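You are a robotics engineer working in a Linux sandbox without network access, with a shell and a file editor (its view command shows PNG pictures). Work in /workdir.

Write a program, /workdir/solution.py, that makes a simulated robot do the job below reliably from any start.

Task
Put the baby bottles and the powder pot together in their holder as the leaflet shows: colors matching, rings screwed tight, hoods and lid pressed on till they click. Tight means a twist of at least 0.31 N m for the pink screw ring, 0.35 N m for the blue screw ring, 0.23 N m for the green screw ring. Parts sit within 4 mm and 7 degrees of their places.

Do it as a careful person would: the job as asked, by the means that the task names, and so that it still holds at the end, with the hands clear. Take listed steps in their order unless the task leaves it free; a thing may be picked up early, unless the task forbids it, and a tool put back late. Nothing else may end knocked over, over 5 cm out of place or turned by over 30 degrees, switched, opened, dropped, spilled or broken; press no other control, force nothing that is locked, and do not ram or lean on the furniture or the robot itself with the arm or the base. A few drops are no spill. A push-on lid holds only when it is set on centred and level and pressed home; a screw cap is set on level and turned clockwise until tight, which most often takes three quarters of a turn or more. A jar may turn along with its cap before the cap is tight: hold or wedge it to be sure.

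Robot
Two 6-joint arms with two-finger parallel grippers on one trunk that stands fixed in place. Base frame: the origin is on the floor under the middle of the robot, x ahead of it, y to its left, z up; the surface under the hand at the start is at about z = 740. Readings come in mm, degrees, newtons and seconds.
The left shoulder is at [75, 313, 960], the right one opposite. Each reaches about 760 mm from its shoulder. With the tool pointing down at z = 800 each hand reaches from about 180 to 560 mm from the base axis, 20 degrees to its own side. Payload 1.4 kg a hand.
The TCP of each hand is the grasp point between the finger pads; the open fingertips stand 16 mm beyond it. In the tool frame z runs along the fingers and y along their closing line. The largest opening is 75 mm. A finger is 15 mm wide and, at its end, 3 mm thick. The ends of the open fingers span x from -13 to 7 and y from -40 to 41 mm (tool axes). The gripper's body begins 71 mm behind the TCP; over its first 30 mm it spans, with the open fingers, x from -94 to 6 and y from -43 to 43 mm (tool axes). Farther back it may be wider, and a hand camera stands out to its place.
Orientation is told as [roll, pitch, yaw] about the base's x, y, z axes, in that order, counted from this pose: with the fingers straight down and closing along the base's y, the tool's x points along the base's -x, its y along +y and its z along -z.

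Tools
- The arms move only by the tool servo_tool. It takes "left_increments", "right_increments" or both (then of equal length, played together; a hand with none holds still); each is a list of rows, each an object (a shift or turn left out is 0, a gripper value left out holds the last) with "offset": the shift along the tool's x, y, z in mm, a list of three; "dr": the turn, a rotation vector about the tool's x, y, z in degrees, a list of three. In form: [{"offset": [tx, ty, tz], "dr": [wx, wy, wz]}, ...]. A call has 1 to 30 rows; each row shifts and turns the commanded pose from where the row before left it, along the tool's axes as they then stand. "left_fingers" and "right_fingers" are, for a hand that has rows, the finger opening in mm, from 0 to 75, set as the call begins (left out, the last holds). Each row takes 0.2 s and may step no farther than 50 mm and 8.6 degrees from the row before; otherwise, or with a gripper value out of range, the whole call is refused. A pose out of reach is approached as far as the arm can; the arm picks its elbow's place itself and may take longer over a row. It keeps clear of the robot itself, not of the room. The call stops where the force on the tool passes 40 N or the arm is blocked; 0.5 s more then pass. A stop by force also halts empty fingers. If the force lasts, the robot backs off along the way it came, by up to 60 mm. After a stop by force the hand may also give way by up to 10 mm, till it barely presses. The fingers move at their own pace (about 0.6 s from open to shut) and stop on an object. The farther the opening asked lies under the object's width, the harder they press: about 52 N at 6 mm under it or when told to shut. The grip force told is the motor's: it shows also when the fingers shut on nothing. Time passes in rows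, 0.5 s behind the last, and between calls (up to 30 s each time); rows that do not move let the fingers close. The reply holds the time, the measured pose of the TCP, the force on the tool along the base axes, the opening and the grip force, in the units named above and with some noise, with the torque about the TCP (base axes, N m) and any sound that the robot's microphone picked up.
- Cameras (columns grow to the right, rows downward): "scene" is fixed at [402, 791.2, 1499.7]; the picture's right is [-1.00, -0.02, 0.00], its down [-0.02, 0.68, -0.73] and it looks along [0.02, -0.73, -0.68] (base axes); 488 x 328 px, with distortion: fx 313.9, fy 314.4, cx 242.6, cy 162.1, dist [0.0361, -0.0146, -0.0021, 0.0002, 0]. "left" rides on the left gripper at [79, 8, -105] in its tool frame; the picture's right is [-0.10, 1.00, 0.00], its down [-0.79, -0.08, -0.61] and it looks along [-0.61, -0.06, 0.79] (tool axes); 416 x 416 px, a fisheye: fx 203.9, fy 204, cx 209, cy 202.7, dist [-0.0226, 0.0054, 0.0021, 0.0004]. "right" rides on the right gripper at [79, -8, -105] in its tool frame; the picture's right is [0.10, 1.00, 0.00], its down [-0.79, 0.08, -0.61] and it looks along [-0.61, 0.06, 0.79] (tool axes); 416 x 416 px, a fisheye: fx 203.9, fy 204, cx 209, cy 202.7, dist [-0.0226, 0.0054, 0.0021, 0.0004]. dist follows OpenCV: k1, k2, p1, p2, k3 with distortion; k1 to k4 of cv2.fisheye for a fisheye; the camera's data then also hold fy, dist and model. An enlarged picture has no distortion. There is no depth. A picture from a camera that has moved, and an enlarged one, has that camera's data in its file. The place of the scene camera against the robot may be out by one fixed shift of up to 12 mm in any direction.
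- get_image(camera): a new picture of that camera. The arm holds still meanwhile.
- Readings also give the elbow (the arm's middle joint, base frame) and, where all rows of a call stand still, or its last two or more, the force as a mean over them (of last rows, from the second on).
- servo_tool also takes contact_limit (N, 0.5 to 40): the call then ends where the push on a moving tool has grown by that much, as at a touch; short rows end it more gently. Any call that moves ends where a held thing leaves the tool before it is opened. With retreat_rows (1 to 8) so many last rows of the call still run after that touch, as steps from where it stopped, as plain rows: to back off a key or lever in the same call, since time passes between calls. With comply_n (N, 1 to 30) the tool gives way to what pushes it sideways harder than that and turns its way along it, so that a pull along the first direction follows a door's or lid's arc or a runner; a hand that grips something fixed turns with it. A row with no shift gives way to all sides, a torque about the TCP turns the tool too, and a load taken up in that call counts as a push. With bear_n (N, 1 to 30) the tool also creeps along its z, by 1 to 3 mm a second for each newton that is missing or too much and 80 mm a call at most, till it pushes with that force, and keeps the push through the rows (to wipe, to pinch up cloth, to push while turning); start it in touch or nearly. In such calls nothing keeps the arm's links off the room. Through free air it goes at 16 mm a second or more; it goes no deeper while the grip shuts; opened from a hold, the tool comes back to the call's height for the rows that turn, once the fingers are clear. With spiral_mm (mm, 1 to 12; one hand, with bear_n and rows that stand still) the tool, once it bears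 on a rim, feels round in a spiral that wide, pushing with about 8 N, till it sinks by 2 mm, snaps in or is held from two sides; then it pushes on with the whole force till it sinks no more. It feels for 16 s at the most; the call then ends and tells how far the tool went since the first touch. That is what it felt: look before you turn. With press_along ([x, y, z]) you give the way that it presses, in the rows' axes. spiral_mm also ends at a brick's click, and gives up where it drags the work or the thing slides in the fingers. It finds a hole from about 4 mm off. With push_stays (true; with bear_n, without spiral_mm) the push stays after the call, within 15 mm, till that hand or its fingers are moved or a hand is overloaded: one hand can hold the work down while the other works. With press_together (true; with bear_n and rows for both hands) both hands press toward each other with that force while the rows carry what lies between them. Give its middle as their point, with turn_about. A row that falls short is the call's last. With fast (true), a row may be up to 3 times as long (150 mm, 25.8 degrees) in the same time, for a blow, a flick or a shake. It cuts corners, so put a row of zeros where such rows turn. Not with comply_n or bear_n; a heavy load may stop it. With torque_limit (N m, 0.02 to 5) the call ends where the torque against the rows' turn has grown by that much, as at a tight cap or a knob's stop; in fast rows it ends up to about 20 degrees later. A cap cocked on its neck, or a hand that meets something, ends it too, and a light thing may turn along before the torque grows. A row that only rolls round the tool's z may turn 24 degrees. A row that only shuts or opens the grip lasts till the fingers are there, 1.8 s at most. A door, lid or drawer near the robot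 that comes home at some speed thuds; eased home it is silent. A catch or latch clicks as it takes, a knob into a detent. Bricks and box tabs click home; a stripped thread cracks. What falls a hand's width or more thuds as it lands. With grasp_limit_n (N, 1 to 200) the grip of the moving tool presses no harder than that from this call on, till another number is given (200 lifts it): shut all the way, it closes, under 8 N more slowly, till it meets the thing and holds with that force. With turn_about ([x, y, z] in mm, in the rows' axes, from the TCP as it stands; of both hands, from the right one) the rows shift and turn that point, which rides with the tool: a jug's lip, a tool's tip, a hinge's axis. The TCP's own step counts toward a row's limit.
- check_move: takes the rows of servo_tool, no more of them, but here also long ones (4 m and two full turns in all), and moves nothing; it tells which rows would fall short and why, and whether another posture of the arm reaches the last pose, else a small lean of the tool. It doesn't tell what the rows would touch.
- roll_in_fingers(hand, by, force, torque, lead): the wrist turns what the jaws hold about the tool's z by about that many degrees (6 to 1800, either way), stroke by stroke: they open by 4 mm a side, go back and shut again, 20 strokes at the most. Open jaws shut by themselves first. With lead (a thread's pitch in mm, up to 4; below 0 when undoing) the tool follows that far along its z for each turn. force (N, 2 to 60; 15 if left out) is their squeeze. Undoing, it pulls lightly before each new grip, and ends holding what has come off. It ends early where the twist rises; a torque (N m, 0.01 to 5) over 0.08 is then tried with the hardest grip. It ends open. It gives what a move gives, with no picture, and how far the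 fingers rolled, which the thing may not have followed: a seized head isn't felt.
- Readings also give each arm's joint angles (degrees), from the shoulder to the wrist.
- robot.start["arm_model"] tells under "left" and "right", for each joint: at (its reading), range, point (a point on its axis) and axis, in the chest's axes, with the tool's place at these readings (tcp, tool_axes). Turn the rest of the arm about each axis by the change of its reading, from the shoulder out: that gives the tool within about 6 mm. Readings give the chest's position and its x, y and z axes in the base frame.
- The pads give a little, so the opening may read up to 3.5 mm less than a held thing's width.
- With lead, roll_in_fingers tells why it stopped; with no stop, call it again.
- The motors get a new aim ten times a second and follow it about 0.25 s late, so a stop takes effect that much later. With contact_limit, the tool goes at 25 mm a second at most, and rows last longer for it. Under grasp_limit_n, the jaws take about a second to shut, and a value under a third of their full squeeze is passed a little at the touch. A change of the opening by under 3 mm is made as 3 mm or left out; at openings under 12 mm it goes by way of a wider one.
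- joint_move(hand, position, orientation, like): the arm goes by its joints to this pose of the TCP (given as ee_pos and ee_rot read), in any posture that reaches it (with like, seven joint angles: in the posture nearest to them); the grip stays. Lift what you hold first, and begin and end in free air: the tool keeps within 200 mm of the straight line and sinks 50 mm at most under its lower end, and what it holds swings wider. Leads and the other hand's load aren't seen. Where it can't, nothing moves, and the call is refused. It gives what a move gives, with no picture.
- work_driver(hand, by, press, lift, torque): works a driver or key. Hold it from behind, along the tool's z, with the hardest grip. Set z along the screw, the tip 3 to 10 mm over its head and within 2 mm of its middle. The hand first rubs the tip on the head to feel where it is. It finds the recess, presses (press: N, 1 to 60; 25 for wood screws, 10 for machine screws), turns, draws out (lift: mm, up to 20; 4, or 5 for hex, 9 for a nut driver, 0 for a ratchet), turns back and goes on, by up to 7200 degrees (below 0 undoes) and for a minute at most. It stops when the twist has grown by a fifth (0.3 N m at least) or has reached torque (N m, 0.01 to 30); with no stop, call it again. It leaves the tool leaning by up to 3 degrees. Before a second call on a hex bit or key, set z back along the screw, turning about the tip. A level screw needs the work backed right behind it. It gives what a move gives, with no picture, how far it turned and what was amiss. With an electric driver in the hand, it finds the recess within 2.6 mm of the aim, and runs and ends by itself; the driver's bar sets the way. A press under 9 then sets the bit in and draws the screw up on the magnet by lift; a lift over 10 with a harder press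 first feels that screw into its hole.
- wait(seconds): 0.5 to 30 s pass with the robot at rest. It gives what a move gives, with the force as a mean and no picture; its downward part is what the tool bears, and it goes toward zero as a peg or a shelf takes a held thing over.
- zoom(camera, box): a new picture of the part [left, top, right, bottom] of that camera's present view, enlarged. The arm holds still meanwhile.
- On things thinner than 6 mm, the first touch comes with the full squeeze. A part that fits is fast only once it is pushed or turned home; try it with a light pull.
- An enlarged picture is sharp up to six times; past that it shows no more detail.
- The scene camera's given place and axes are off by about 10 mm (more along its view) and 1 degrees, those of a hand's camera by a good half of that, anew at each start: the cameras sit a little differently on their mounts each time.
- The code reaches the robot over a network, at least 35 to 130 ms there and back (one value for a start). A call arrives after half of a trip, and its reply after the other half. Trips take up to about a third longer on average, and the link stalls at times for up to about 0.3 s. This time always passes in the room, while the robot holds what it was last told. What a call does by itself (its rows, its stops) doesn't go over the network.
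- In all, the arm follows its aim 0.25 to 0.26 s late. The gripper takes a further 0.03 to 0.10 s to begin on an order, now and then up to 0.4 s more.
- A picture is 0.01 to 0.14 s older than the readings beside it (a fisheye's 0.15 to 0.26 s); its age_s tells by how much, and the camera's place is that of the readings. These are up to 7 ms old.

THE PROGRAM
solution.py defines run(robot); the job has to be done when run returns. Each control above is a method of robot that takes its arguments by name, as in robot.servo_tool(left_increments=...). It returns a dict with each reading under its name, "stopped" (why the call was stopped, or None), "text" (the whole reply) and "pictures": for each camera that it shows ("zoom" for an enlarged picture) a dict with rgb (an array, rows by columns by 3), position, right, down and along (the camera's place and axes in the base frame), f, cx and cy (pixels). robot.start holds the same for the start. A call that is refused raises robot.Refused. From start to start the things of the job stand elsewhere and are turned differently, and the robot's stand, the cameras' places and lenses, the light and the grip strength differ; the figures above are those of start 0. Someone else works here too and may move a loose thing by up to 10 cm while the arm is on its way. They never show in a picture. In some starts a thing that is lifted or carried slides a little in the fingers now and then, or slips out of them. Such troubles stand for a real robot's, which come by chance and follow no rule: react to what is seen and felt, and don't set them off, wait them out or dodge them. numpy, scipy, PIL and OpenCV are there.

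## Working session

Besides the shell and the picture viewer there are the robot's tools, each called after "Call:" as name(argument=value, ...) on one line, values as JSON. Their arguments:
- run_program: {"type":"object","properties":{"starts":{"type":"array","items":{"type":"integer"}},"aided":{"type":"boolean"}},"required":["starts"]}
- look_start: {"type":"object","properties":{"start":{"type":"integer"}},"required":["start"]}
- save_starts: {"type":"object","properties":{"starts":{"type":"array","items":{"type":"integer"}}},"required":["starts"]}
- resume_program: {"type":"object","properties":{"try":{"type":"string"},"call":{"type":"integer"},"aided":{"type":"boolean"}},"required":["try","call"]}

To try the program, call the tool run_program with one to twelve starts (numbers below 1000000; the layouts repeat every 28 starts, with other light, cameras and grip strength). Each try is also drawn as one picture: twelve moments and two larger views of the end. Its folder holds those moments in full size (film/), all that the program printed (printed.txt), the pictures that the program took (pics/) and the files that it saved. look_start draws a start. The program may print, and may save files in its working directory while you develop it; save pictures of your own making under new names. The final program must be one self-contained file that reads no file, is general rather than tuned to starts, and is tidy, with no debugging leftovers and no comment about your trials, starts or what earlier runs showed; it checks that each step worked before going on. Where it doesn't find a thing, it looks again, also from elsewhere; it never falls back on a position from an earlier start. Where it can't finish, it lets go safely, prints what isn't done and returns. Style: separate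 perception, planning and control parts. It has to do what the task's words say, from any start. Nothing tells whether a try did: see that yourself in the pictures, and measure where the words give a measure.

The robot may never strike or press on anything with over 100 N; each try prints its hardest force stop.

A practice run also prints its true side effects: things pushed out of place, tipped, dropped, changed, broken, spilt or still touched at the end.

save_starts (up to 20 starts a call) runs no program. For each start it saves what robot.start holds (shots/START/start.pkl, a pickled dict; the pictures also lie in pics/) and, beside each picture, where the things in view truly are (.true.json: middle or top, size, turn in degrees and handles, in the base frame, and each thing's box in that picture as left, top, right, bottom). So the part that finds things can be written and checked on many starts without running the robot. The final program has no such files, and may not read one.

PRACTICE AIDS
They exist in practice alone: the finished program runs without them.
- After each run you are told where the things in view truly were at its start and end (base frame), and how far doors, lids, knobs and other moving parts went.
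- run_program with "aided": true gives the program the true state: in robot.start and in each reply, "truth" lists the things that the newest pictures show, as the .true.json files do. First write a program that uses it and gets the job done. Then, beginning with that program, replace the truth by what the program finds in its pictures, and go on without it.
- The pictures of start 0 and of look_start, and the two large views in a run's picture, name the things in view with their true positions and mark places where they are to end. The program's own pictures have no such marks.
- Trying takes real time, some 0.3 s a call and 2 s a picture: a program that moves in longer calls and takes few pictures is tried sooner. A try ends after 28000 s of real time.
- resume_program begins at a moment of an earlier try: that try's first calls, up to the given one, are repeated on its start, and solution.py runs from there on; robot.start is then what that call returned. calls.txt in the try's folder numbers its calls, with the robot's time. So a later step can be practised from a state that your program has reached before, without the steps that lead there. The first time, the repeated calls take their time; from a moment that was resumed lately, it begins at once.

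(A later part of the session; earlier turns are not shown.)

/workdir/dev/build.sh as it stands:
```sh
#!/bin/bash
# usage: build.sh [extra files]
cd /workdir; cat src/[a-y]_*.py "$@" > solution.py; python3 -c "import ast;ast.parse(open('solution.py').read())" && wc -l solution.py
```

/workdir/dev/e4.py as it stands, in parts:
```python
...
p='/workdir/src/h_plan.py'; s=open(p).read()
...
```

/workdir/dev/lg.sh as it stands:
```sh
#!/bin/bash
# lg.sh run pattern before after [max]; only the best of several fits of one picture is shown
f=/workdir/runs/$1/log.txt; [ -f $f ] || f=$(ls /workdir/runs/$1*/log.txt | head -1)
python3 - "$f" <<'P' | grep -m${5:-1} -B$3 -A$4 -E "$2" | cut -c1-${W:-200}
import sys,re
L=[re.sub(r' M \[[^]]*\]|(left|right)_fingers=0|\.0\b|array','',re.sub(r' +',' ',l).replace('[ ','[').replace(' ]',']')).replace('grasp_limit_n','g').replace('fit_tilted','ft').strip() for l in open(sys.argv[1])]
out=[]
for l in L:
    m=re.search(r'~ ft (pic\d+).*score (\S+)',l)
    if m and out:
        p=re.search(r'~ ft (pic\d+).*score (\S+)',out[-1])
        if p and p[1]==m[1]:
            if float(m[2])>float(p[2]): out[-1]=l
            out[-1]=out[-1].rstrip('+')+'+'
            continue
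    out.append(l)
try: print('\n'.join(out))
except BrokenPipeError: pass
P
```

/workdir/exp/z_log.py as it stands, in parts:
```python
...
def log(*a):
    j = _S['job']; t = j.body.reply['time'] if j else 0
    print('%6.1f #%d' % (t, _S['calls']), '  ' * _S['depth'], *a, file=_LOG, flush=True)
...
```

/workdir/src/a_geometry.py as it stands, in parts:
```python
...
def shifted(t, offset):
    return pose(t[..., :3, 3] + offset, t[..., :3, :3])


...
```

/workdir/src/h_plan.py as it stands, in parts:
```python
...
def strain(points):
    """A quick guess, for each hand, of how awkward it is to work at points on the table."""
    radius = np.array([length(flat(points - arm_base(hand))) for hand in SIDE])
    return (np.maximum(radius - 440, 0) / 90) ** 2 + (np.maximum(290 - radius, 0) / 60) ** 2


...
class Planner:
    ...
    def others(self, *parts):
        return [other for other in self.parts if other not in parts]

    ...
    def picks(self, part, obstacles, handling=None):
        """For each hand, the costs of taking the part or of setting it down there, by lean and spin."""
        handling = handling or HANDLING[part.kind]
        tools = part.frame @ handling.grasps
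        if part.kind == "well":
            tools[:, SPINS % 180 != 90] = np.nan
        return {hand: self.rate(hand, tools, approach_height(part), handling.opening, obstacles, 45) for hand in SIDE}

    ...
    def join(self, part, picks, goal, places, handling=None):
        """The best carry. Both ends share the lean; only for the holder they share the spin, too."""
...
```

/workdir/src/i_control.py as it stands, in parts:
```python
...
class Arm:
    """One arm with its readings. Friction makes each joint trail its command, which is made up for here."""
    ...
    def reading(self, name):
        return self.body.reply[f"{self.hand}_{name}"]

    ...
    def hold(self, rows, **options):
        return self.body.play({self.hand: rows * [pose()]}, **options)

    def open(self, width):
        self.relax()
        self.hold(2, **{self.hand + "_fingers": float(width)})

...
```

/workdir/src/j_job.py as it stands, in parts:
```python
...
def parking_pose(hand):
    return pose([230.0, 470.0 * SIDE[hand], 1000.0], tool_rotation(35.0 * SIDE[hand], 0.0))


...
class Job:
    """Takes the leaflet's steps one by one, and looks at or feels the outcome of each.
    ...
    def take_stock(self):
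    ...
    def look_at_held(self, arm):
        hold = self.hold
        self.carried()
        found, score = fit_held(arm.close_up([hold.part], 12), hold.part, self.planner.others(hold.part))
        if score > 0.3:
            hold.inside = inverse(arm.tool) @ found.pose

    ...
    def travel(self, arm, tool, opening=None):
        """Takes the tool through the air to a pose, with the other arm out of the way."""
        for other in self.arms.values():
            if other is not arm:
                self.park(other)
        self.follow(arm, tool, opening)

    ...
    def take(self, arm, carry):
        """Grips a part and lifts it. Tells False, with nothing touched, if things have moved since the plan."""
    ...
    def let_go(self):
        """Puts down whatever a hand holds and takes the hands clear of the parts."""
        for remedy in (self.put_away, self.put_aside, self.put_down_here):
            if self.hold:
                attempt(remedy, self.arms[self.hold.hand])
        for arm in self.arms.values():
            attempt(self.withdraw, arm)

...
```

```bash
cd /workdir; grep -n -i "teat" exp/*.py | cut -c1-170 | head -12; for s in 1 4 12; do W=170 dev/lg.sh 049_start$s "lower_on -> False" 6 1 4 2>/dev/null | grep -E "centre|contact_limit|ft pic|lowered" ; echo; done
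```

```text
exp/p2.py:34:    # teat
exp/p2.py:35:    t=e.part('teat',near=[389,-434]); t.pose=pose(flat(e.at('teat',[389,-434]))+740*Z)
exp/p2.py:36:    T=e.down(h,t.pose[:3,3]+21*Z); e.go(h,shifted(T,200*Z),right_fingers=50); e.line(h,shifted(T,60*Z)); t.pose=e.look(h,t,'teat')
exp/p2.py:37:    T=e.down(h,flat(t.pose[:3,3])+761*Z); e.line(h,T,15); e.nudge(h,T[:3,3],tol=1); e.show(h,'at teat')
exp/p2.py:39:    e.line(h,shifted(T,160*Z)); t.pose=a.tool@G; t.pose=e.look(h,t,'teat held',4,(2,2,2)); G=inverse(a.tool)@t.pose; print(G); e.truth('teat')
exp/p2.py:40:    P=e.down(h,W+(115+21)*Z); e.go(h,shifted(P,40*Z)); e.line(h,shifted(P,16*Z),10); e.nudge(h,W,G[:3,3],1); e.pic(h,'teat near',[110,60,310,260])
exp/p2.py:41:    e.line(h,shifted(a.tool,-22*Z),5,contact_limit=4); e.show(h,'teat down'); print(apply(a.tool@G,[0,0,0])); e.pic(h,'teat down',[110,60,310,260])
exp/p2.py:42:    e.fingers(h,50); e.line(h,shifted(a.tool,55*Z)); t.pose=pose(W+115*Z); e.look(h,t,'teat on',2,(3,3,3)); e.truth('vent','blue baby','teat')
exp/p2.py:52:    e.truth('blue screw','blue baby','teat')
exp/zring.py:48:    for kind in ('bottle','vent','teat','ring'):
482.4 #278 centre [-0.1 2.9 -14.2] -> [0.3 0.9 -14.8] 1
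484.1 #279 . l 5 contact_limit=16 T[303.5 73.1 896.5] yaw -150 lean -7 F [-1.1, -1.3, 7.1] w 21.4
484.1 #280 ~ ft pic83 amber teat@[306.1 74.4 886.1]/5 d[-0.3 -0.3 -0.4] score 0.79 [rubber teat [309, 78, 892] yaw 19 tilt 6 z[872, 913]]
484.1 #280 lowered [0.7 -0.6 8.2]
492.8 #288 centre [1.2 -1.9 -10.3] -> [-0.7 0.4 -10.8] 1
494.1 #289 . l 3 contact_limit=16 T[307.8 74.4 898.4] yaw -141 lean -4 F [-1.4, -0.3, 8.5] w 22.2
494.1 #290 ~ ft pic87 amber teat@[311.2 75.6 889.7]/9 d[1.2 0.9 1.9] score 0.63 [rubber teat [313, 78, 891] yaw 26 tilt 5 z[871, 911]]+
494.1 #290 lowered [6.2 -0.3 13.1]
582.7 #346 centre [0.2 2.3 -20.2] -> [-2.6 -3.9 -21.1] 4
584.5 #347 . r 6 contact_limit=16 T[365.8 23.5 900.6] yaw 0 lean 27 F [-0.9, -1.1, 3.1] w 19.8
584.5 #348 ~ ft pic105 amber teat@[369.9 23.9 884.1]/4 d[1.6 0. -1.9] score 0.63 [rubber teat [374, 28, 893] yaw -88 tilt 1 z[874, 911]]
584.5 #348 lowered [2.2 -0.3 9.]
592.8 #356 centre [-1. 1.5 -14.6] -> [0.6 0. -14.8] 1
594.5 #357 . r 5 contact_limit=16 T[369.9 28.3 900.3] yaw 0 lean 32 F [-0.4, 2.1, 4.7] w 19.8
594.5 #358 ~ ft pic109 amber teat@[374.7 28.4 885.4]/4 d[0.5 -0.1 0.2] score 0.65 [rubber teat [380, 33, 893] yaw -88 tilt 4 z[873, 913]]
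594.5 #358 lowered [6.9 3.3 10.6]

511.4 #257 centre [-0.5 1.2 -13.3] -> [0.7 0.1 -13.6] 3
513.3 #258 . r 5 contact_limit=16 T[470.3 -69.9 899.4] yaw 64 lean 20 F [0.5, 0, 4.2] w 20.6
513.3 #259 ~ ft pic84 amber teat@[471.9 -66.6 885.8]/2 d[-0.3 -1. 0.9] score 0.75 [rubber teat [477, -66, 895] yaw -162 tilt 5 z[875, 915]]
513.3 #259 lowered [2.9 -0.7 9.]
527.3 #270 centre [1.2 -1.5 -13.4] -> [-0.1 0. -13.] 4
529.3 #271 . r 5 contact_limit=16 T[472.2 -65.7 901.5] yaw 64 lean 23 F [2.5, 1.3, 6.9] w 20.6
529.3 #272 ~ ft pic88 amber teat@[473.7 -62.9 885.9]/4 d[-0.8 -2.1 1.9] score 0.74 [rubber teat [481, -63, 894] yaw -161 tilt 1 z[876, 913]]
529.3 #272 lowered [3.8 1.4 9.4]
573.8 #303 centre [1.4 1.9 -14.9] -> [-1. 0.8 -15.4] 4
576.3 #304 . r 5 contact_limit=16 T[479.7 -150.1 895.6] yaw -29 lean 6 F [2.8, 0.6, 4.9] w 25.7
576.3 #305 ~ ft pic99 amber teat@[477.6 -148.7 880.7]/34 d[1.3 -0.9 -2.9] score 0.78 [rubber teat [490, -151, 887] yaw -78 tilt 29 z[859, 914]]+
576.3 #305 lowered [2.5 0.8 8.3]

406.3 #232 centre [0.8 -0.3 -94.7] -> [0.8 -0.3 -94.7] 0
407.6 #233 . r 3 contact_limit=16 T[369.4 -18.9 875.9] yaw 0 lean 65 F [-0.3, 0.1, 0.9] w 33
407.6 #234 ~ ft pic66 teal vent@[383. -18.1 877.2]/7 d[10.6 0.5 3.8] score 0.55 [vent tube [362, -19, 833] yaw 80 tilt 1 z[782, 883]]+
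407.6 #234 lowered [20.2 4. 7.3]
725 #398 centre [-1.6 0.8 -16.] -> [-0.5 0.6 -16.2] 1
726.9 #399 . r 5 contact_limit=16 T[358.7 66.8 894.] yaw 19 lean 16 F [0.1, 1, 5.4] w 20.7
726.9 #400 ~ ft pic127 amber teat@[361.7 68.3 882.1]/2 d[-0. -0. 0.5] score 0.56 [rubber teat [345, 65, 893] yaw 176 tilt 3 z[873, 912]]+
726.9 #400 lowered [1. -1. 7.2]
736.4 #408 centre [-1.2 0.4 -15.] -> [0.3 -0.6 -15.2] 1
738.4 #409 . r 5 contact_limit=16 T[362.2 66.9 894.2] yaw 13 lean 14 F [0, -0.8, 5.1] w 20.8
738.4 #410 ~ ft pic131 amber teat@[365.1 68.5 882.2]/1 d[1. 0.4 0.1] score 0.56 [rubber teat [349, 64, 893] yaw 171 tilt 2 z[874, 911]]+
738.4 #410 lowered [0.6 -0.3 8.6]
745.8 #417 centre [-0.1 0.6 -11.9] -> [-0.1 0.6 -11.9] 0
747.3 #418 . r 3 contact_limit=16 T[371.1 64.7 894.3] yaw 18 lean 12 F [2.1, 2, 6.4] w 20.7
747.3 #419 ~ ft pic135 amber teat@[373.1 66. 883.1]/1 d[-0.6 -0.3 -0.1] score 0.57 [rubber teat [360, 60, 893] yaw 176 tilt 1 z[875, 911]]+
747.3 #419 lowered [2.7 -1.2 10.1]
```

```bash
cd /workdir; cat > exp/zq.py <<'E'

def _assemble(self):
    self.take_stock()
    teats = sorted((p for p in self.parts if p.kind == 'teat'), key=lambda p: strain(p.centre).min())[:2]
    for teat, force in zip(teats, (2, 3.5)):
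        carry = self.planner.join(teat, self.planner.picks(teat, self.planner.others(teat)), teat, self.planner.picks(teat, self.planner.others(teat)))
        arm = self.arms[carry.hand]
        def shut(f):
            for g in ((1, 2, 3, 4, 6, 8) if force == 2 else ()):
                Arm.shut(arm, g); w = arm.opening; arm.hold(6); log('EXP', g, w, arm.opening, arm.reading('grasp_force')); arm.open(40)
            Arm.shut(arm, force); w = arm.opening; arm.hold(6); log('EXP', force, w, arm.opening, arm.reading('grasp_force'))
        arm.shut = shut
        if not self.take(arm, carry): continue
        self.look_at_held(arm); t = arm.tool
        for k in range(2):
            self.travel(arm, shifted(t, [0, 0, 120])); self.travel(arm, parking_pose(arm.hand)); self.travel(arm, t); self.look_at_held(arm); log('EXP w', arm.opening)
        self.let_go()
Job.assemble = _assemble
E
dev/build.sh exp/z_log.py exp/zq.py
```

```text
2776 solution.py
```

Call:
run_program(starts=[1,4], aided=true)

```text
start 1: the program ran to its end; ended at 192 s after 102 calls; force stops 0; side effects: none; picture: runs/050_start1/film.png
truly, at the start (base frame, mm): bottle holder middle [484.0, -30.0, 757.0], turned -90.0 degrees; pink baby bottle middle [417.0, 215.0, 796.0], turned 59.0 degrees; vent tube middle [631.0, -349.0, 756.0], turned 135.0 degrees; rubber teat middle [376.0, -79.0, 758.0], turned 10.0 degrees; blue baby bottle middle [558.0, 289.0, 796.0], turned -125.0 degrees; vent tube middle [385.0, -349.0, 752.0], turned 47.0 degrees; rubber teat middle [453.0, -449.0, 758.0], turned 89.0 degrees; green baby bottle middle [601.0, -70.0, 796.0], turned -53.0 degrees; vent tube middle [604.0, -208.0, 752.0], turned 24.0 degrees; rubber teat middle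 [652.0, -276.0, 758.0], turned -88.0 degrees; milk powder pot middle [438.0, 354.0, 770.0], turned 147.0 degrees; pink screw ring middle [317.0, -151.0, 751.0], turned 71.0 degrees; pink bottle hood middle [507.0, 457.0, 762.0], turned 156.0 degrees; blue screw ring middle [615.0, -160.0, 751.0], turned -176.0 degrees; blue bottle hood middle [291.0, 431.0, 762.0], turned -160.0 degrees; green screw ring middle [283.0, -301.0, 751.0], turned -179.0 degrees
truly, at the end (base frame, mm): bottle holder middle [484.0, -30.0, 757.0], turned -90.0 degrees; pink baby bottle middle [417.0, 215.0, 796.0], turned 59.0 degrees; vent tube middle [631.0, -349.0, 756.0], turned 135.0 degrees; rubber teat middle [372.0, -77.0, 758.0], turned 26.0 degrees; blue baby bottle middle [558.0, 289.0, 796.0], turned -125.0 degrees; vent tube middle [385.0, -349.0, 752.0], turned 47.0 degrees; rubber teat middle [437.0, -447.0, 758.0], turned 90.0 degrees; green baby bottle middle [601.0, -70.0, 796.0], turned -53.0 degrees; vent tube middle [604.0, -208.0, 752.0], turned 24.0 degrees; rubber teat middle [652.0, -276.0, 758.0], turned -88.0 degrees; milk powder pot middle [438.0, 354.0, 770.0], turned 147.0 degrees; pink screw ring middle [317.0, -151.0, 751.0], turned 71.0 degrees; pink bottle hood middle [507.0, 457.0, 762.0], turned 156.0 degrees; blue screw ring middle [615.0, -160.0, 751.0], turned -176.0 degrees; blue bottle hood middle [291.0, 431.0, 762.0], turned -160.0 degrees; green screw ring middle [283.0, -301.0, 751.0], turned -179.0 degrees
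Not done: green hood, yellow lid, pink hood, pink ring, teal vent, green ring, blue ring, blue hood, amber teat, amber teat, green bottle, teal vent, cream pot, teal vent, amber teat, pink bottle, blue bottle
time 192 calls 102 cpu 51

start 4: the program ran to its end; ended at 206 s after 102 calls; force stops 0; side effects: none; picture: runs/050_start4/film.png
truly, at the start (base frame, mm): bottle holder middle [477.0, -186.0, 757.0], turned -91.0 degrees; pink baby bottle middle [608.0, 154.0, 796.0], turned -29.0 degrees; vent tube middle [564.0, -143.0, 752.0], turned 174.0 degrees; rubber teat middle [379.0, -110.0, 758.0], turned -137.0 degrees; blue baby bottle middle [638.0, -23.0, 796.0], turned -93.0 degrees; vent tube middle [394.0, -298.0, 752.0], turned -165.0 degrees; rubber teat middle [370.0, -428.0, 758.0], turned 66.0 degrees; green baby bottle middle [610.0, -211.0, 796.0], turned -175.0 degrees; vent tube middle [642.0, -580.0, 752.0], turned -95.0 degrees; rubber teat middle [370.0, -345.0, 758.0], turned -73.0 degrees; milk powder pot middle [333.0, -9.0, 770.0], turned 114.0 degrees; pink screw ring middle [623.0, -392.0, 751.0], turned -37.0 degrees; pink bottle hood middle [477.0, 99.0, 762.0], turned 62.0 degrees; blue screw ring middle [366.0, -532.0, 751.0], turned -170.0 degrees; blue bottle hood middle [540.0, 236.0, 762.0], turned 172.0 degrees; green screw ring middle [305.0, -274.0, 751.0], turned 86.0 degrees
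truly, at the end (base frame, mm): bottle holder middle [477.0, -186.0, 757.0], turned -91.0 degrees; pink baby bottle middle [608.0, 154.0, 796.0], turned -29.0 degrees; vent tube middle [564.0, -143.0, 752.0], turned 174.0 degrees; rubber teat middle [369.0, -113.0, 758.0], turned -130.0 degrees; blue baby bottle middle [638.0, -23.0, 796.0], turned -93.0 degrees; vent tube middle [394.0, -298.0, 752.0], turned -165.0 degrees; rubber teat middle [367.0, -427.0, 758.0], turned 71.0 degrees; green baby bottle middle [610.0, -211.0, 796.0], turned -175.0 degrees; vent tube middle [642.0, -580.0, 752.0], turned -95.0 degrees; rubber teat middle [370.0, -345.0, 758.0], turned -73.0 degrees; milk powder pot middle [333.0, -9.0, 770.0], turned 114.0 degrees; pink screw ring middle [623.0, -392.0, 751.0], turned -37.0 degrees; pink bottle hood middle [477.0, 99.0, 762.0], turned 62.0 degrees; blue screw ring middle [366.0, -532.0, 751.0], turned -170.0 degrees; blue bottle hood middle [540.0, 236.0, 762.0], turned 172.0 degrees; green screw ring middle [305.0, -274.0, 751.0], turned 86.0 degrees
Not done: yellow lid, pink hood, green hood, teal vent, amber teat, green ring, pink ring, blue hood, teal vent, blue ring, pink bottle, amber teat, amber teat, teal vent, cream pot, blue bottle, green bottle
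time 206 calls 102 cpu 55
```

```bash
cd /workdir; grep -E "EXP|inside" runs/050_start*/log.txt | cut -c1-200; wc -l src/*.py
```

```text
runs/050_start1/log.txt:  87.2 #47    EXP 1 25.2 25.2 1.6
runs/050_start1/log.txt:  92.3 #50    EXP 2 23.2 23.2 3.9
runs/050_start1/log.txt:  97.6 #53    EXP 3 23.8 23.8 2.9
runs/050_start1/log.txt: 103.3 #56    EXP 4 22.2 22.2 4.7
runs/050_start1/log.txt: 108.9 #59    EXP 6 27.9 27.9 4.9
runs/050_start1/log.txt: 114.4 #62    EXP 8 26.2 26.2 8.4
runs/050_start1/log.txt: 119.5 #65    EXP 2 33.4 33.4 1.4
runs/050_start1/log.txt: 121.0 #67    look_at_held -> None inside [-1.3  0.2 17.6] axis [   0.   -0. -100.]
runs/050_start1/log.txt: 131.8 #71    look_at_held -> None inside [-1.3  0.2 17.5] axis [   0.   -0. -100.]
runs/050_start1/log.txt: 131.8 #71  EXP w 33.4
runs/050_start1/log.txt: 142.3 #75    look_at_held -> None inside [-1.3  0.2 17.6] axis [   0.   -0. -100.]
runs/050_start1/log.txt: 142.3 #75  EXP w 33.4
runs/050_start1/log.txt: 161.9 #87    EXP 3.5 21.8 21.8 5.5
runs/050_start1/log.txt: 163.4 #89    look_at_held -> None inside [-2.5  0.3 24. ] axis [-11.   1. -99.]
runs/050_start1/log.txt: 172.9 #93    look_at_held -> None inside [-2.9  0.4 26.3] axis [-17.   1. -98.]
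runs/050_start1/log.txt: 172.9 #93  EXP w 21.8
runs/050_start1/log.txt: 183.6 #97    look_at_held -> None inside [-2.9  0.3 26.3] axis [-18.   2. -98.]
runs/050_start1/log.txt: 183.6 #97  EXP w 21.8
runs/050_start4/log.txt:  91.0 #47    EXP 1 25.0 25.0 2.1
runs/050_start4/log.txt:  96.9 #50    EXP 2 24.5 24.5 2.4
runs/050_start4/log.txt: 103.5 #53    EXP 3 18.7 21.1 7.3
runs/050_start4/log.txt: 109.4 #56    EXP 4 21.6 21.6 6.3
runs/050_start4/log.txt: 115.4 #59    EXP 6 21.4 21.4 7.0
runs/050_start4/log.txt: 121.7 #62    EXP 8 19.2 20.4 9.6
runs/050_start4/log.txt: 127.6 #65    EXP 2 24.7 24.7 1.6
runs/050_start4/log.txt: 129.2 #67    look_at_held -> None inside [-2.5  0.3 25.4] axis [-16.   1. -99.]
runs/050_start4/log.txt: 142.8 #71    look_at_held -> None inside [-2.7  0.3 26.4] axis [-19.   1. -98.]
runs/050_start4/log.txt: 142.8 #71  EXP w 24.7
runs/050_start4/log.txt: 156.9 #75    look_at_held -> None inside [-3.9  0.4 31.6] axis [-17.   1. -99.]
runs/050_start4/log.txt: 156.9 #75  EXP w 24.7
runs/050_start4/log.txt: 177.8 #87    EXP 3.5 22.6 22.6 4.4
runs/050_start4/log.txt: 179.5 #89    look_at_held -> None inside [-2.   0.2 26.1] axis [-12.   1. -99.]
runs/050_start4/log.txt: 188.1 #93    look_at_held -> None inside [-2.   0.2 26.7] axis [-14.   1. -99.]
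runs/050_start4/log.txt: 188.1 #93  EXP w 22.6
runs/050_start4/log.txt: 197.8 #97    look_at_held -> None inside [-2.1  0.3 27.1] axis [-15.   1. -99.]
runs/050_start4/log.txt: 197.8 #97  EXP w 22.6
   206 src/a_geometry.py
   260 src/b_models.py
   296 src/c_vision.py
   105 src/d_calibration.py
   208 src/e_search.py
   119 src/f_room.py
   133 src/g_closeup.py
   494 src/h_plan.py
   213 src/i_control.py
   593 src/j_job.py
  2627 total
```

```bash
cd /workdir; cat src/j_job.py
```

```text
# =============================================================================
# The job
# =============================================================================

# Where a hand looks from in a survey: its bearing and reach from the arm's base, its height, lean and roll.
SURVEY = ((0, 260, 1000, 8, 0), (20, 250, 1000, 8, 70), (35, 300, 1015, 14, 0), (22, 470, 1025, 24, -70),
          (15, 470, 1025, 24, 80), (0, 460, 1025, 20, 0), (-15, 470, 1025, 24, -80), (-22, 470, 1025, 24, 70),
          (-35, 300, 1015, 14, 0), (-20, 250, 1000, 8, -70))
FINGER_REGION = [95, 115, 325, 345]
TIGHT = {"pink": 0.31, "blue": 0.35, "green": 0.23}
TORQUE_FRICTION = 0.2   # what the joints' friction may add to a torque that is read
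FIRM_TWIST = 24.0   # how far a ring is turned on from where its bottle began to turn along
THREAD = 860.0   # how far a ring is turned to be sure that it is down
PUSH_ON = ("hood", "lid")
ATTEMPTS = 5
MOST_STEPS = 110


def survey_joints(hand, bearing, reach, height, lean, roll):
    position = flat(arm_base(hand)) + reach * direction(bearing) + height * Z
    return inverse_kinematics(hand, pose(position, tool_rotation(bearing, lean) @ about(2, roll)))


def parking_pose(hand):
    return pose([230.0, 470.0 * SIDE[hand], 1000.0], tool_rotation(35.0 * SIDE[hand], 0.0))


def attempt(action, *arguments):
    try:
        action(*arguments)
    except Mishap as mishap:
        print(f"{action.__name__.replace('_', ' ')}: {mishap}")


class Job:
    """Takes the leaflet's steps one by one, and looks at or feels the outcome of each.

    fast holds the feeders that are tight and the hoods and lid that have clicked. unsure is set when things
    may lie elsewhere than is known; doubted are parts that may no longer be on their stacks.
    """

    def __init__(self, robot):
        self.body = Body(robot)
        self.arms = self.body.arms
        self.parts, self.doubted, self.fast = [], [], set()
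        self.planner = self.hold = None
        self.failures, self.hops = Counter(), Counter()
        self.surveys, self.unsure, self.holder_set = 0, False, False

    @property
    def missing(self):
        return lacking(self.parts, self.planner.stacks if self.planner else STACKS)

    # ----- Looking -----

    def fit_cameras(self):
        """Finds how the cameras sit on the hands, from pictures of the fingers."""
        self.body.move({hand: [survey_joints(hand, *SURVEY[0])] for hand in SIDE})
        shots = {hand: [] for hand in SIDE}
        for opening in (WIDEST, 24.0):
            self.body.play(dict.fromkeys(SIDE, 3 * [pose()]), left_fingers=opening, right_fingers=opening)
            for hand, arm in self.arms.items():
                shots[hand].append((arm.enlarged(FINGER_REGION), arm.opening))
        for hand, arm in self.arms.items():
            arm.model.mount = fit_mount(arm.model.mount, shots[hand])

    def survey(self):
        """Wide pictures of the whole table, from other places each time."""
        pictures, swing, way = [], 5.0 * (self.surveys % 3 - 3 * (self.surveys % 3 == 2)), (-1) ** self.surveys
        self.surveys += 1
        for bearing, reach, height, lean, roll in SURVEY:
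            routes = {hand: [survey_joints(hand, bearing + swing, reach, height, lean, way * roll)] for hand in SIDE}
            if self.body.move(routes, left_fingers=4, right_fingers=4) not in (None, FELL_SHORT):
                raise Mishap("an arm was stopped while looking round")
            pictures += [arm.picture() for arm in self.arms.values()]
        return pictures

    def take_stock(self):
        pictures = [Picture(self.body.reply["pictures"][hand], arm) for hand, arm in self.arms.items()]
        self.fit_cameras()
        for picture in pictures:
            picture.locate()
        while self.missing and self.surveys < 2 or not self.parts and self.surveys < 4:
            pictures += self.survey()
            found = take_stock(pictures)
            self.parts[:] = found if any(part.kind == "well" for part in found) else []
        if not self.parts:
            raise Mishap("the holder was not found")
        for part in self.parts:
            part.pose = grounded(part)
        models = {hand: arm.model for hand, arm in self.arms.items()}
        self.planner = Planner(models, Room(pictures, self.parts), self.parts)

    def look_round(self):
        """Looks over the whole table again for parts that have moved or fallen."""
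        for arm in self.arms.values():
            self.park(arm)
        pictures = self.survey()
        for picture in pictures:
            review(picture, self.parts, [])
        for part in [p for p in self.parts if p.loose]:
            if len(cross_check(pictures, [part], self.planner.others(part))) < 2:
                self.parts.remove(part)
        known = [part for part in self.parts if part not in self.doubted]
        for part in seek(pictures, lacking(known, self.planner.stacks), known, True):
            if any(length(flat(p.centre - part.centre)) < 20 for p in self.doubted):
                continue
            if (part.kind, part.colour) not in self.missing:
                self.parts.remove(next(p for p in self.doubted if p.name == part.name and p in self.parts))
            self.parts.append(part.at(grounded(part)))
        self.unsure, self.doubted = False, []

    def glance(self, arm):
        """Follows what has moved within the hand's view; tells how far the holder has."""
        carried = self.carried()
        before = np.array([well.foot for well in self.planner.wells])
        review(arm.picture(), self.parts, carried)
        moved = length(np.array([well.foot for well in self.planner.wells]) - before).max()
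        self.holder_set &= moved < 30
        return moved

    def carried(self):
        """The parts in the hand, with their poses brought up to date."""
        if self.hold is None:
            return []
        load = self.planner.moving_with(self.hold.part)
        shift_all(load, self.arms[self.hold.hand].tool @ self.hold.inside @ inverse(self.hold.part.pose))
        return load

    def look_at(self, arm, part):
        """The part as it is seen from close by."""
        sighting = judge(arm.close_up([part], 16), part, 12.0, self.planner.others(part), 2.0)
        if sighting.score < 0.35:
            self.unsure = True
            raise Mishap("it is not where it was seen before")
        return sighting.part

    def look_at_held(self, arm):
        hold = self.hold
        self.carried()
        found, score = fit_held(arm.close_up([hold.part], 12), hold.part, self.planner.others(hold.part))
        if score > 0.3:
            hold.inside = inverse(arm.tool) @ found.pose

    def look_at_stack(self, arm, stack):
        """Where a stack's foot would be under its top, as that is seen from close by; None if it is not seen."""
        self.carried()
        bare = stack[-1].kind in ("well", "bottle")
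        shown = stack if bare else stack[1:]
        picture, others = arm.close_up(shown, 12), self.planner.others(*shown)
        fit = fit_parts(picture, shown, 10.0, (10, 10, 2.0), 0.0 if bare else (1.5, 1.5, 0), others)
        top = shown[-1].at(fit.motion @ shown[-1].pose)
        there = fit.quality > 0.25 and (bare or overlap(picture, top, others) > 0.3)
        return stack[0].foot + top.centre - shown[-1].centre if there else None

    def doubt(self, stack):
        self.unsure, self.doubted = True, stack[1:]
        return Mishap(f"the {stack[-1].name} is not where it was seen before")

    # ----- Moving -----

    def park(self, arm):
        if length((arm.tool - parking_pose(arm.hand))[:3, 3]) > 25:
            self.follow(arm, parking_pose(arm.hand), arm.opening)

    def travel(self, arm, tool, opening=None):
        """Takes the tool through the air to a pose, with the other arm out of the way."""
        for other in self.arms.values():
            if other is not arm:
                self.park(other)
        self.follow(arm, tool, opening)

    def follow(self, arm, tool, opening):
        hold = self.hold if self.hold and self.hold.hand == arm.hand else None
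        obstacles = self.planner.others(*self.carried()) if hold else self.parts
        level = hold and hold.part.kind != "vent" and min(hold.part.axis[2], (tool @ hold.inside)[2, 2]) > 0.9
        upright = hold.inside[:3, 2] if level else None
        goal = arm.model.nearest(tool)
        if joint_room(goal) < -2:
            raise Mishap("it is out of reach")
        route = self.planner.route(arm.hand, arm.q, goal, max(opening or 0, arm.opening), obstacles,
                                   hold.skin if hold else np.zeros((0, 3)), upright)
        fingers = {} if hold else {arm.hand + "_fingers": float(np.clip(opening, 0, WIDEST))}
        self.check(arm, arm.move(route, 30.0 if hold else 42.0, **fingers))

    def check(self, arm, stopped=None):
        """Makes sure that a move has met nothing and that the hand still holds what it held."""
        if self.hold and self.hold.hand == arm.hand and arm.opening < 0.5 * self.hold.handling.width:
            self.carried()
            self.hold.part.pose = self.hold.origin
            self.hold, self.unsure = None, True
            raise Mishap("it slipped out of the fingers")
        if stopped:
            self.unsure = True
            raise Mishap(f"the {arm.hand} arm was stopped")

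    def rise(self, arm, height, **options):
        """Takes the tool straight up or down, as far as the arm reaches."""
        tools = shifted(arm.tool, np.linspace(0, height, 6)[:, None] * Z)
        reached = np.flatnonzero(joint_room(arm.model.nearest(tools)) > -1)
        if len(reached) and reached[-1]:
            stopped = arm.line(tools[reached[-1]], **options)
            self.check(arm, None if options else stopped)
            if height > 0:
                arm.adapt(2.5)

    def descend(self, arm, tool, height):
        """Lowers the open hand to a pose, with a halt at which the arm's droop is felt."""
        self.check(arm, arm.line(shifted(tool, 0.7 * height * Z), shifted(tool, 14 * Z), speed=14.0, rest=2))
        for _ in range(2):
            arm.adapt()
            self.check(arm, arm.line(tool, speed=7.0, rest=2))
            if abs(arm.tool[2, 3] - tool[2, 3]) < 2.5:
                break
        if length((arm.tool - tool)[:3, 3]) > 7:
            raise Mishap("the hand does not get to it")

    def release(self, arm, height):
        opening = self.hold.handling.opening
        self.hold = None
        arm.open(opening)
        self.rise(arm, height)

    # ----- Taking and setting down -----

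    def take(self, arm, carry):
        """Grips a part and lifts it. Tells False, with nothing touched, if things have moved since the plan."""
        part, handling, height = carry.part, carry.handling, approach_height(carry.part)
        planned = part.frame @ carry.grasp
        self.travel(arm, shifted(planned, height * Z), handling.opening)
        self.glance(arm)
        if length((part.frame @ carry.grasp - planned)[:3, 3]) > 30:
            return False
        seen = self.look_at(arm, part)
        shift_all(self.planner.moving_with(part), grounded(seen) @ inverse(part.pose))
        if not self.planner.still_fits(carry):
            return False
        tool = seen.frame @ carry.grasp
        self.descend(arm, tool, height)
        arm.centre(np.zeros(3), tool[:3, 3], 1.8)
        arm.shut(handling.force)
        if abs(arm.opening - handling.width) > (8 if part.shape.soft else 4):
            arm.open(handling.opening)
            self.rise(arm, height)
            raise Mishap("the fingers did not get hold of it")
        inside = inverse(arm.tool) @ seen.frame
        inside = shifted(inside, -(inverse(arm.tool) @ tool)[1, 3] * Y)
        self.hold, part.well = Hold(arm.hand, part, handling, inside, inside, part.pose), None
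        self.rise(arm, height)
        return True

    def lay_down(self, arm, end):
        """Puts what the hand holds on the table."""
        hold = self.hold
        self.check(arm, arm.line(shifted(end, 25 * Z), shifted(end, 2.5 * Z), speed=12.0))
        if hold.handling.force > 24:
            arm.bear(4, 4 * [pose()])
        rest = hold.part.at(arm.tool @ hold.inside)
        rest.pose = shifted(rest.frame, (TABLE - rest.at(rest.frame).skin[:, 2].min()) * Z)
        shift_all(self.carried(), rest.pose @ inverse(hold.part.pose))
        self.release(arm, approach_height(rest))

    def relay(self, arm, goal):
        """Brings what the hand holds to a resting place."""
        for look in (True, False):
            end = self.planner.stance(self.hold, goal, arm.tool)
            if end is None:
                raise Mishap("there is no room to put it down")
            if look:
                self.travel(arm, shifted(end, 45 * Z))
                self.glance(arm)
                if goal.kind != "well":
                    self.look_at_held(arm)
        self.travel(arm, shifted(end, 40 * Z))
        self.lay_down(arm, end)

    def seat_stance(self, arm, well):
        end = self.planner.stance(self.hold, self.hold.part.seated(well), arm.tool)
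        if end is None:
            raise Mishap("its place can't be reached")
        return end

    def sight_seat(self, arm, well):
        """Looks at the held part and at its stack; tells the tool's pose at the seat and the seat's place."""
        hold, stack, tried = self.hold, self.planner.stack(well), []
        for _ in range(4):
            hover = shifted(self.seat_stance(arm, well), hold.handling.lift * Z)
            tried.append(self.planner.viewpoint(hold, hover, stack[-1], tried))
            self.travel(arm, tried[-1])
            if self.glance(arm) > 25:
                continue
            self.look_at_held(arm)
            foot = self.look_at_stack(arm, stack)
            if foot is not None:
                end = shifted(self.seat_stance(arm, well), foot - well.foot)
                return end, apply(end, hold.inside[:3, 3])
        raise self.doubt(stack)

    def lower_on(self, arm, end, seat):
        """Lowers the held part onto its seat; tells if it has got there."""
        hold, handling, kind = self.hold, self.hold.handling, self.hold.part.kind
        self.travel(arm, shifted(end, handling.lift * Z))
        self.check(arm, arm.line(shifted(end, handling.gate * Z), speed=10.0, rest=2))
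        arm.adapt(0.8)
        arm.centre(apply(hold.inside, hold.part.shape.centre * (kind == "vent")), seat, 1.0)
        touch = kind not in ("vent", "teat")
        arm.line(shifted(end, (1.0 + touch) * Z), speed=6.0, contact_limit=16)
        self.check(arm)
        if touch:
            arm.bear(5, 6 * [pose()])
            if (arm.tool @ hold.inside)[2, 3] > seat[2] + 4:
                arm.bear(8, 4 * [pose()], spiral_mm=4)
        else:
            self.look_at_held(arm)
        there = arm.tool @ hold.inside
        return there[2, 3] - seat[2] < handling.leeway and angle_between(there[:3, 2], Z) < 12

    def clicked(self, heard):
        """Whether there has been a click since that many sounds were heard."""
        return any("snap" in sound or "click" in sound for sound in self.body.sounds[heard:])

    def press(self, arm, heard):
        """Presses down ever harder, till there is a click; tells if there was one."""
        for force in (16, 24, 30, 30):
            if not self.clicked(heard):
                arm.bear(force, 9 * [pose()])
        return self.clicked(heard)

    def seat(self, arm, well):
        """Sets what the hand holds in its place, and presses it home if it is a hood or the lid."""
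        part, lift, heard = self.hold.part, self.hold.handling.lift, len(self.body.sounds)
        for _ in range(3):
            end, seat = self.sight_seat(arm, well)
            if self.lower_on(arm, end, seat) or part.kind in PUSH_ON and self.clicked(heard):
                break
            self.rise(arm, lift)
        else:
            raise Mishap("it does not go into its place")
        if part.kind in PUSH_ON and self.press(arm, heard):
            self.fast.add(part)
        part.pose, part.well = part.seated(well).pose, well
        self.release(arm, max(lift, 50.0))
        if part.kind not in PUSH_ON or part not in self.fast:
            self.inspect(arm, part, seat - HANDLING["vent"].early * (part.kind == "vent") * Z)

    def inspect(self, arm, part, seat):
        """Makes sure that a part sits on its seat; one that does not counts as loose again."""
        expected = part.at(pose(seat))
        found, score = fit_seated(arm.close_up([expected], 16), expected, self.planner.others(part))
        miss = (found.centre - expected.centre) / (2.0 if part.kind == "vent" else 1.0)
        askew = angle_between(found.axis, Z) > (16 if part.kind == "vent" else 8)
        high = miss[2] > HANDLING[part.kind].leeway + 2 and part.kind != "ring"   # screwing will show that
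        if score > 0.35 and length(flat(miss)) < 6 and not high and not askew:
            return
        self.hops[part] += 1
        part.pose, part.well = shifted(found.pose, flat(part.foot - seat)), None
        self.unsure |= score < 0.35
        raise Mishap("it does not sit right")

    def carry(self, carry):
        arm = self.arms[carry.hand]
        if not self.take(arm, carry):
            self.failures[carry.part.name] += 0.4
        elif carry.goal.well:
            self.seat(arm, carry.goal.well)
        else:
            self.hops[carry.part] += 1
            self.relay(arm, carry.goal)
            self.holder_set |= carry.part.kind == "well"

    # ----- Screwing and pressing -----

    def screw(self, arm, stroke):
        """One stroke: grips the ring and turns it under a push."""
        arm.shut(HANDLING["ring"].force)
        steps = arm.steps(arm.model.joints(stroke[1:]), 47.0)
        self.check(arm, arm.bear(16, 4 * [pose()] + steps))
        arm.open(HANDLING["ring"].opening)

    def screw_down(self, ring):
        """Turns a ring till the bottle turns along in its well; from then on the stack is one feeder."""
        hand, stroke = self.planner.stroke(ring)
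        arm, handling, stack = self.arms[hand], HANDLING["ring"], self.planner.stack(ring.well)
        self.travel(arm, shifted(stroke[0], handling.lift * Z), handling.opening)
        if self.glance(arm) > 20:
            return
        seen, score = fit_tilted(arm.close_up([ring], 12), ring.at(shifted(ring.pose, 4 * Z)),
                                 self.planner.others(ring), 10.0, (10, 10, 3), 0.0)
        if score < 0.35:
            raise self.doubt(stack)
        stroke = shifted(self.planner.stroke(ring, [hand])[1], flat(seen.foot - ring.foot))
        self.travel(arm, shifted(stroke[0], handling.lift * Z), handling.opening)
        self.descend(arm, stroke[0], handling.lift)
        for count in range(int(np.ceil(THREAD / (10 * len(stroke) - 10)))):
            if count:
                self.check(arm, arm.move(arm.model.joints(stroke[::-1]), 47.0))
            self.screw(arm, stroke)
        self.rise(arm, handling.lift)
        self.parts[:] = self.planner.others(*stack[1:]) + [Part("feeder", ring.colour, pose()).seated(ring.well)]
        self.planner.stacks[ring.colour] = ("feeder", "hood")

    def steady(self, helper, grip):
        """The second hand looks at the feeder that the first one holds, and grips its body."""
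        feeder, = self.carried()
        self.check(helper, helper.line(grip @ pose(-60 * Z), speed=20.0))
        seen, score = fit_tilted(helper.close_up([feeder], 12), feeder, self.planner.others(feeder), 14.0, 8, 2.0)
        if score < 0.3:
            raise Mishap("the second hand does not see it")
        grip = shifted(grip, apply(seen.pose, STEADYING.height * Z) - apply(grip, STEADYING.depth * Z))
        self.check(helper, helper.line(grip @ pose(-40 * Z), grip, speed=10.0))
        helper.centre(np.zeros(3), grip[:3, 3], 1.8)
        helper.shut(STEADYING.force)
        if abs(helper.opening - STEADYING.width) > 4:
            raise Mishap("the second hand did not get hold of it")

    def twist(self, arm, helper):
        """Turns the ring of a steadied feeder well past the torque asked for; tells if it got there.

        A ring binds unless it is pushed onto its bottle. Both arms give under the torque, so the turn is measured
        between the hands, and they are eased back before one lets go.
        """
        inside, needed = self.hold.inside, TIGHT[self.hold.part.colour] + TORQUE_FRICTION
        axis, first = inside[:3, 2], inverse(helper.tool) @ arm.tool
        step = inside @ pose(rotation=about(2, -2.5)) @ inverse(inside)
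        self.body.play({helper.hand: 2 * [pose(10 * self.hold.part.axis @ helper.tool[:3, :3])]})
        self.check(arm, arm.bear(20, 8 * [pose()], -axis))
        rows, turned, tight = 0, 0.0, False
        while not tight and 2.5 * rows < TWIST + 10:
            count = int(np.clip((FIRM_TWIST - turned) / 2.0, 2, 11))
            self.check(arm, arm.bear(20, count * [step] + 2 * [pose()], -axis))
            rows += count
            turned = -turn_vector((inverse(first) @ inverse(helper.tool) @ arm.tool)[:3, :3]) @ axis
            tight = turned > FIRM_TWIST - 2 and arm.reading("ft_torque") @ arm.tool[:3, :3] @ axis > needed
        back = int(0.8 * max(rows - turned / 2.5, 0))
        arm.bear(1, back * [inverse(step)] + (18 - min(back, 12)) * [pose()], -axis)
        return tight

    def tighten(self, feeder):
        """Lifts a feeder out of its well, tightens its ring between both hands and puts it back."""
        well, carry = feeder.well, self.planner.lifting(feeder)
        arm, helper = self.arms[carry.hand], self.arms[OTHER[carry.hand]]
        if carry.part is not feeder:
            return self.carry(carry)
        if not self.take(arm, carry):
            raise Mishap("it has moved")
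        self.look_at_held(arm)
        tool, grip = self.planner.meeting(self.hold)
        self.travel(arm, tool)
        self.look_at_held(arm)
        self.follow(helper, grip @ pose(-STAND_OFF * Z), WIDEST)
        try:
            self.steady(helper, grip)
            if self.twist(arm, helper):
                self.fast.add(feeder)
        finally:
            helper.open(WIDEST)
            helper.line(helper.tool @ pose(-45 * Z), grip @ pose(-STAND_OFF * Z), speed=20.0)
        self.seat(arm, well)
        if feeder not in self.fast:
            raise Mishap("it does not get tight")

    def press_home(self, part):
        """Presses on the top of a hood or lid that has not clicked yet; if that fails, it is to be set on anew."""
        hand, tool = self.planner.touch(part)
        arm, heard = self.arms[hand], len(self.body.sounds)
        self.travel(arm, shifted(tool, 40 * Z), 0.0)
        if self.glance(arm) > 20:
            return
        seat = self.look_at_stack(arm, [part.well, part])
        if seat is None:
            raise self.doubt([part.well, part])
        tool = shifted(self.planner.touch(part)[1], flat(seat - part.well.foot))
        self.check(arm, arm.line(shifted(tool, 6 * Z), speed=12.0))
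        clicked = self.press(arm, heard)
        self.rise(arm, 40.0)
        if not clicked:
            part.well = None
            raise Mishap("it does not click")
        self.fast.add(part)

    # ----- The steps in their order -----

    def done(self, part):
        return not part.loose and (part in self.fast or part.kind not in PUSH_ON + ("ring", "feeder"))

    def next_part(self):
        """The first part in the leaflet's order that is not done and whose stack is ready for it."""
        ready = []
        for part in self.parts:
            if self.done(part) or self.failures[part.name] >= ATTEMPTS * (2 if part.kind in ("vent", "teat") else 1):
                continue
            well = part.well or self.planner.well_for(part)
            below = [p for p in self.planner.stack(well)[1:] if p is not part and self.done(p)]
            if len(below) == self.planner.stacks[well.colour].index(part.kind):
                ready.append(part)
        return min(ready, default=None,
                   key=lambda p: (STEPS.index(p.kind), p.loose, -self.hops[p], strain(p.centre).min()))

    def prepare(self):
        """The carry that has to come before the holder is filled, if there is one."""
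        if any(part.well for part in self.parts) or self.failures["holder"] >= ATTEMPTS:
            self.planner.site = self.planner.wells
            return None
        carry = None if self.holder_set else self.planner.holder_carry()
        if carry is None:
            self.holder_set, self.planner.site = True, self.planner.wells
        return carry or self.planner.rescue()

    def step(self):
        """Takes the next step; tells False when there is none left."""
        name, carry = "holder", None
        for arm in self.arms.values():
            arm.command = None
        try:
            if self.unsure:
                self.look_round()
            carry = self.prepare()
            if carry is None:
                part = self.next_part()
                if part is None:
                    self.unsure = bool(self.missing) and self.surveys < 6
                    return self.unsure
                name = part.name
                if not part.loose:
                    {"ring": self.screw_down, "feeder": self.tighten}.get(part.kind, self.press_home)(part)
                    return True
                carry = self.planner.next_carry(part, self.hops[part])
            self.carry(carry)
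        except Mishap as mishap:
            print(f"{name}: {mishap}")
            self.failures[name] += 1
            self.planner.failed += [carry] if carry else []
            self.let_go()
        return True

    def put_away(self, arm):
        end = self.planner.refuge(self.hold, arm.tool)
        if end is None:
            raise Mishap("there is no room to put it down")
        self.travel(arm, shifted(end, 40 * Z))
        self.lay_down(arm, end)

    def put_aside(self, arm):
        """Takes what the hand holds, as it hangs there, over a free place and lowers it."""
        self.carried()
        for ways in itertools.islice(self.planner.resting_places(self.hold.part), 40):
            tool = shifted(arm.tool, flat(ways[0].centre - self.hold.part.centre)) if ways else None
            if ways and joint_room(arm.model.joints(tool)) > 5:
                self.travel(arm, tool)
                break
        self.put_down_here(arm)

    def put_down_here(self, arm):
        """Lowers what the hand holds till it touches something."""
        self.rise(arm, TABLE - min(part.skin[:, 2].min() for part in self.carried()), contact_limit=8)
        self.unsure = True
        self.release(arm, 60.0)

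    def withdraw(self, arm):
        self.hold = None
        if arm.tool[2, 3] < TABLE + 190:
            if arm.reading("grasp_force") > 2:
                arm.open(min(arm.opening + 14, WIDEST))
            self.rise(arm, 55.0)

    def let_go(self):
        """Puts down whatever a hand holds and takes the hands clear of the parts."""
        for remedy in (self.put_away, self.put_aside, self.put_down_here):
            if self.hold:
                attempt(remedy, self.arms[self.hold.hand])
        for arm in self.arms.values():
            attempt(self.withdraw, arm)

    def assemble(self):
        self.take_stock()
        for _ in range(MOST_STEPS):
            if not self.step():
                break
        for arm in self.arms.values():
            attempt(self.park, arm)

    def report(self):
        undone = [f"{colour} {kind} (not found)" for kind, colour in self.missing]
        undone += [part.name for part in self.parts if not self.done(part)]
        print("Not done: " + ", ".join(undone) if undone else "All parts are in their places, tight and clicked.")


def run(robot):
    job = Job(robot)
    attempt(job.assemble)
    job.report()
```

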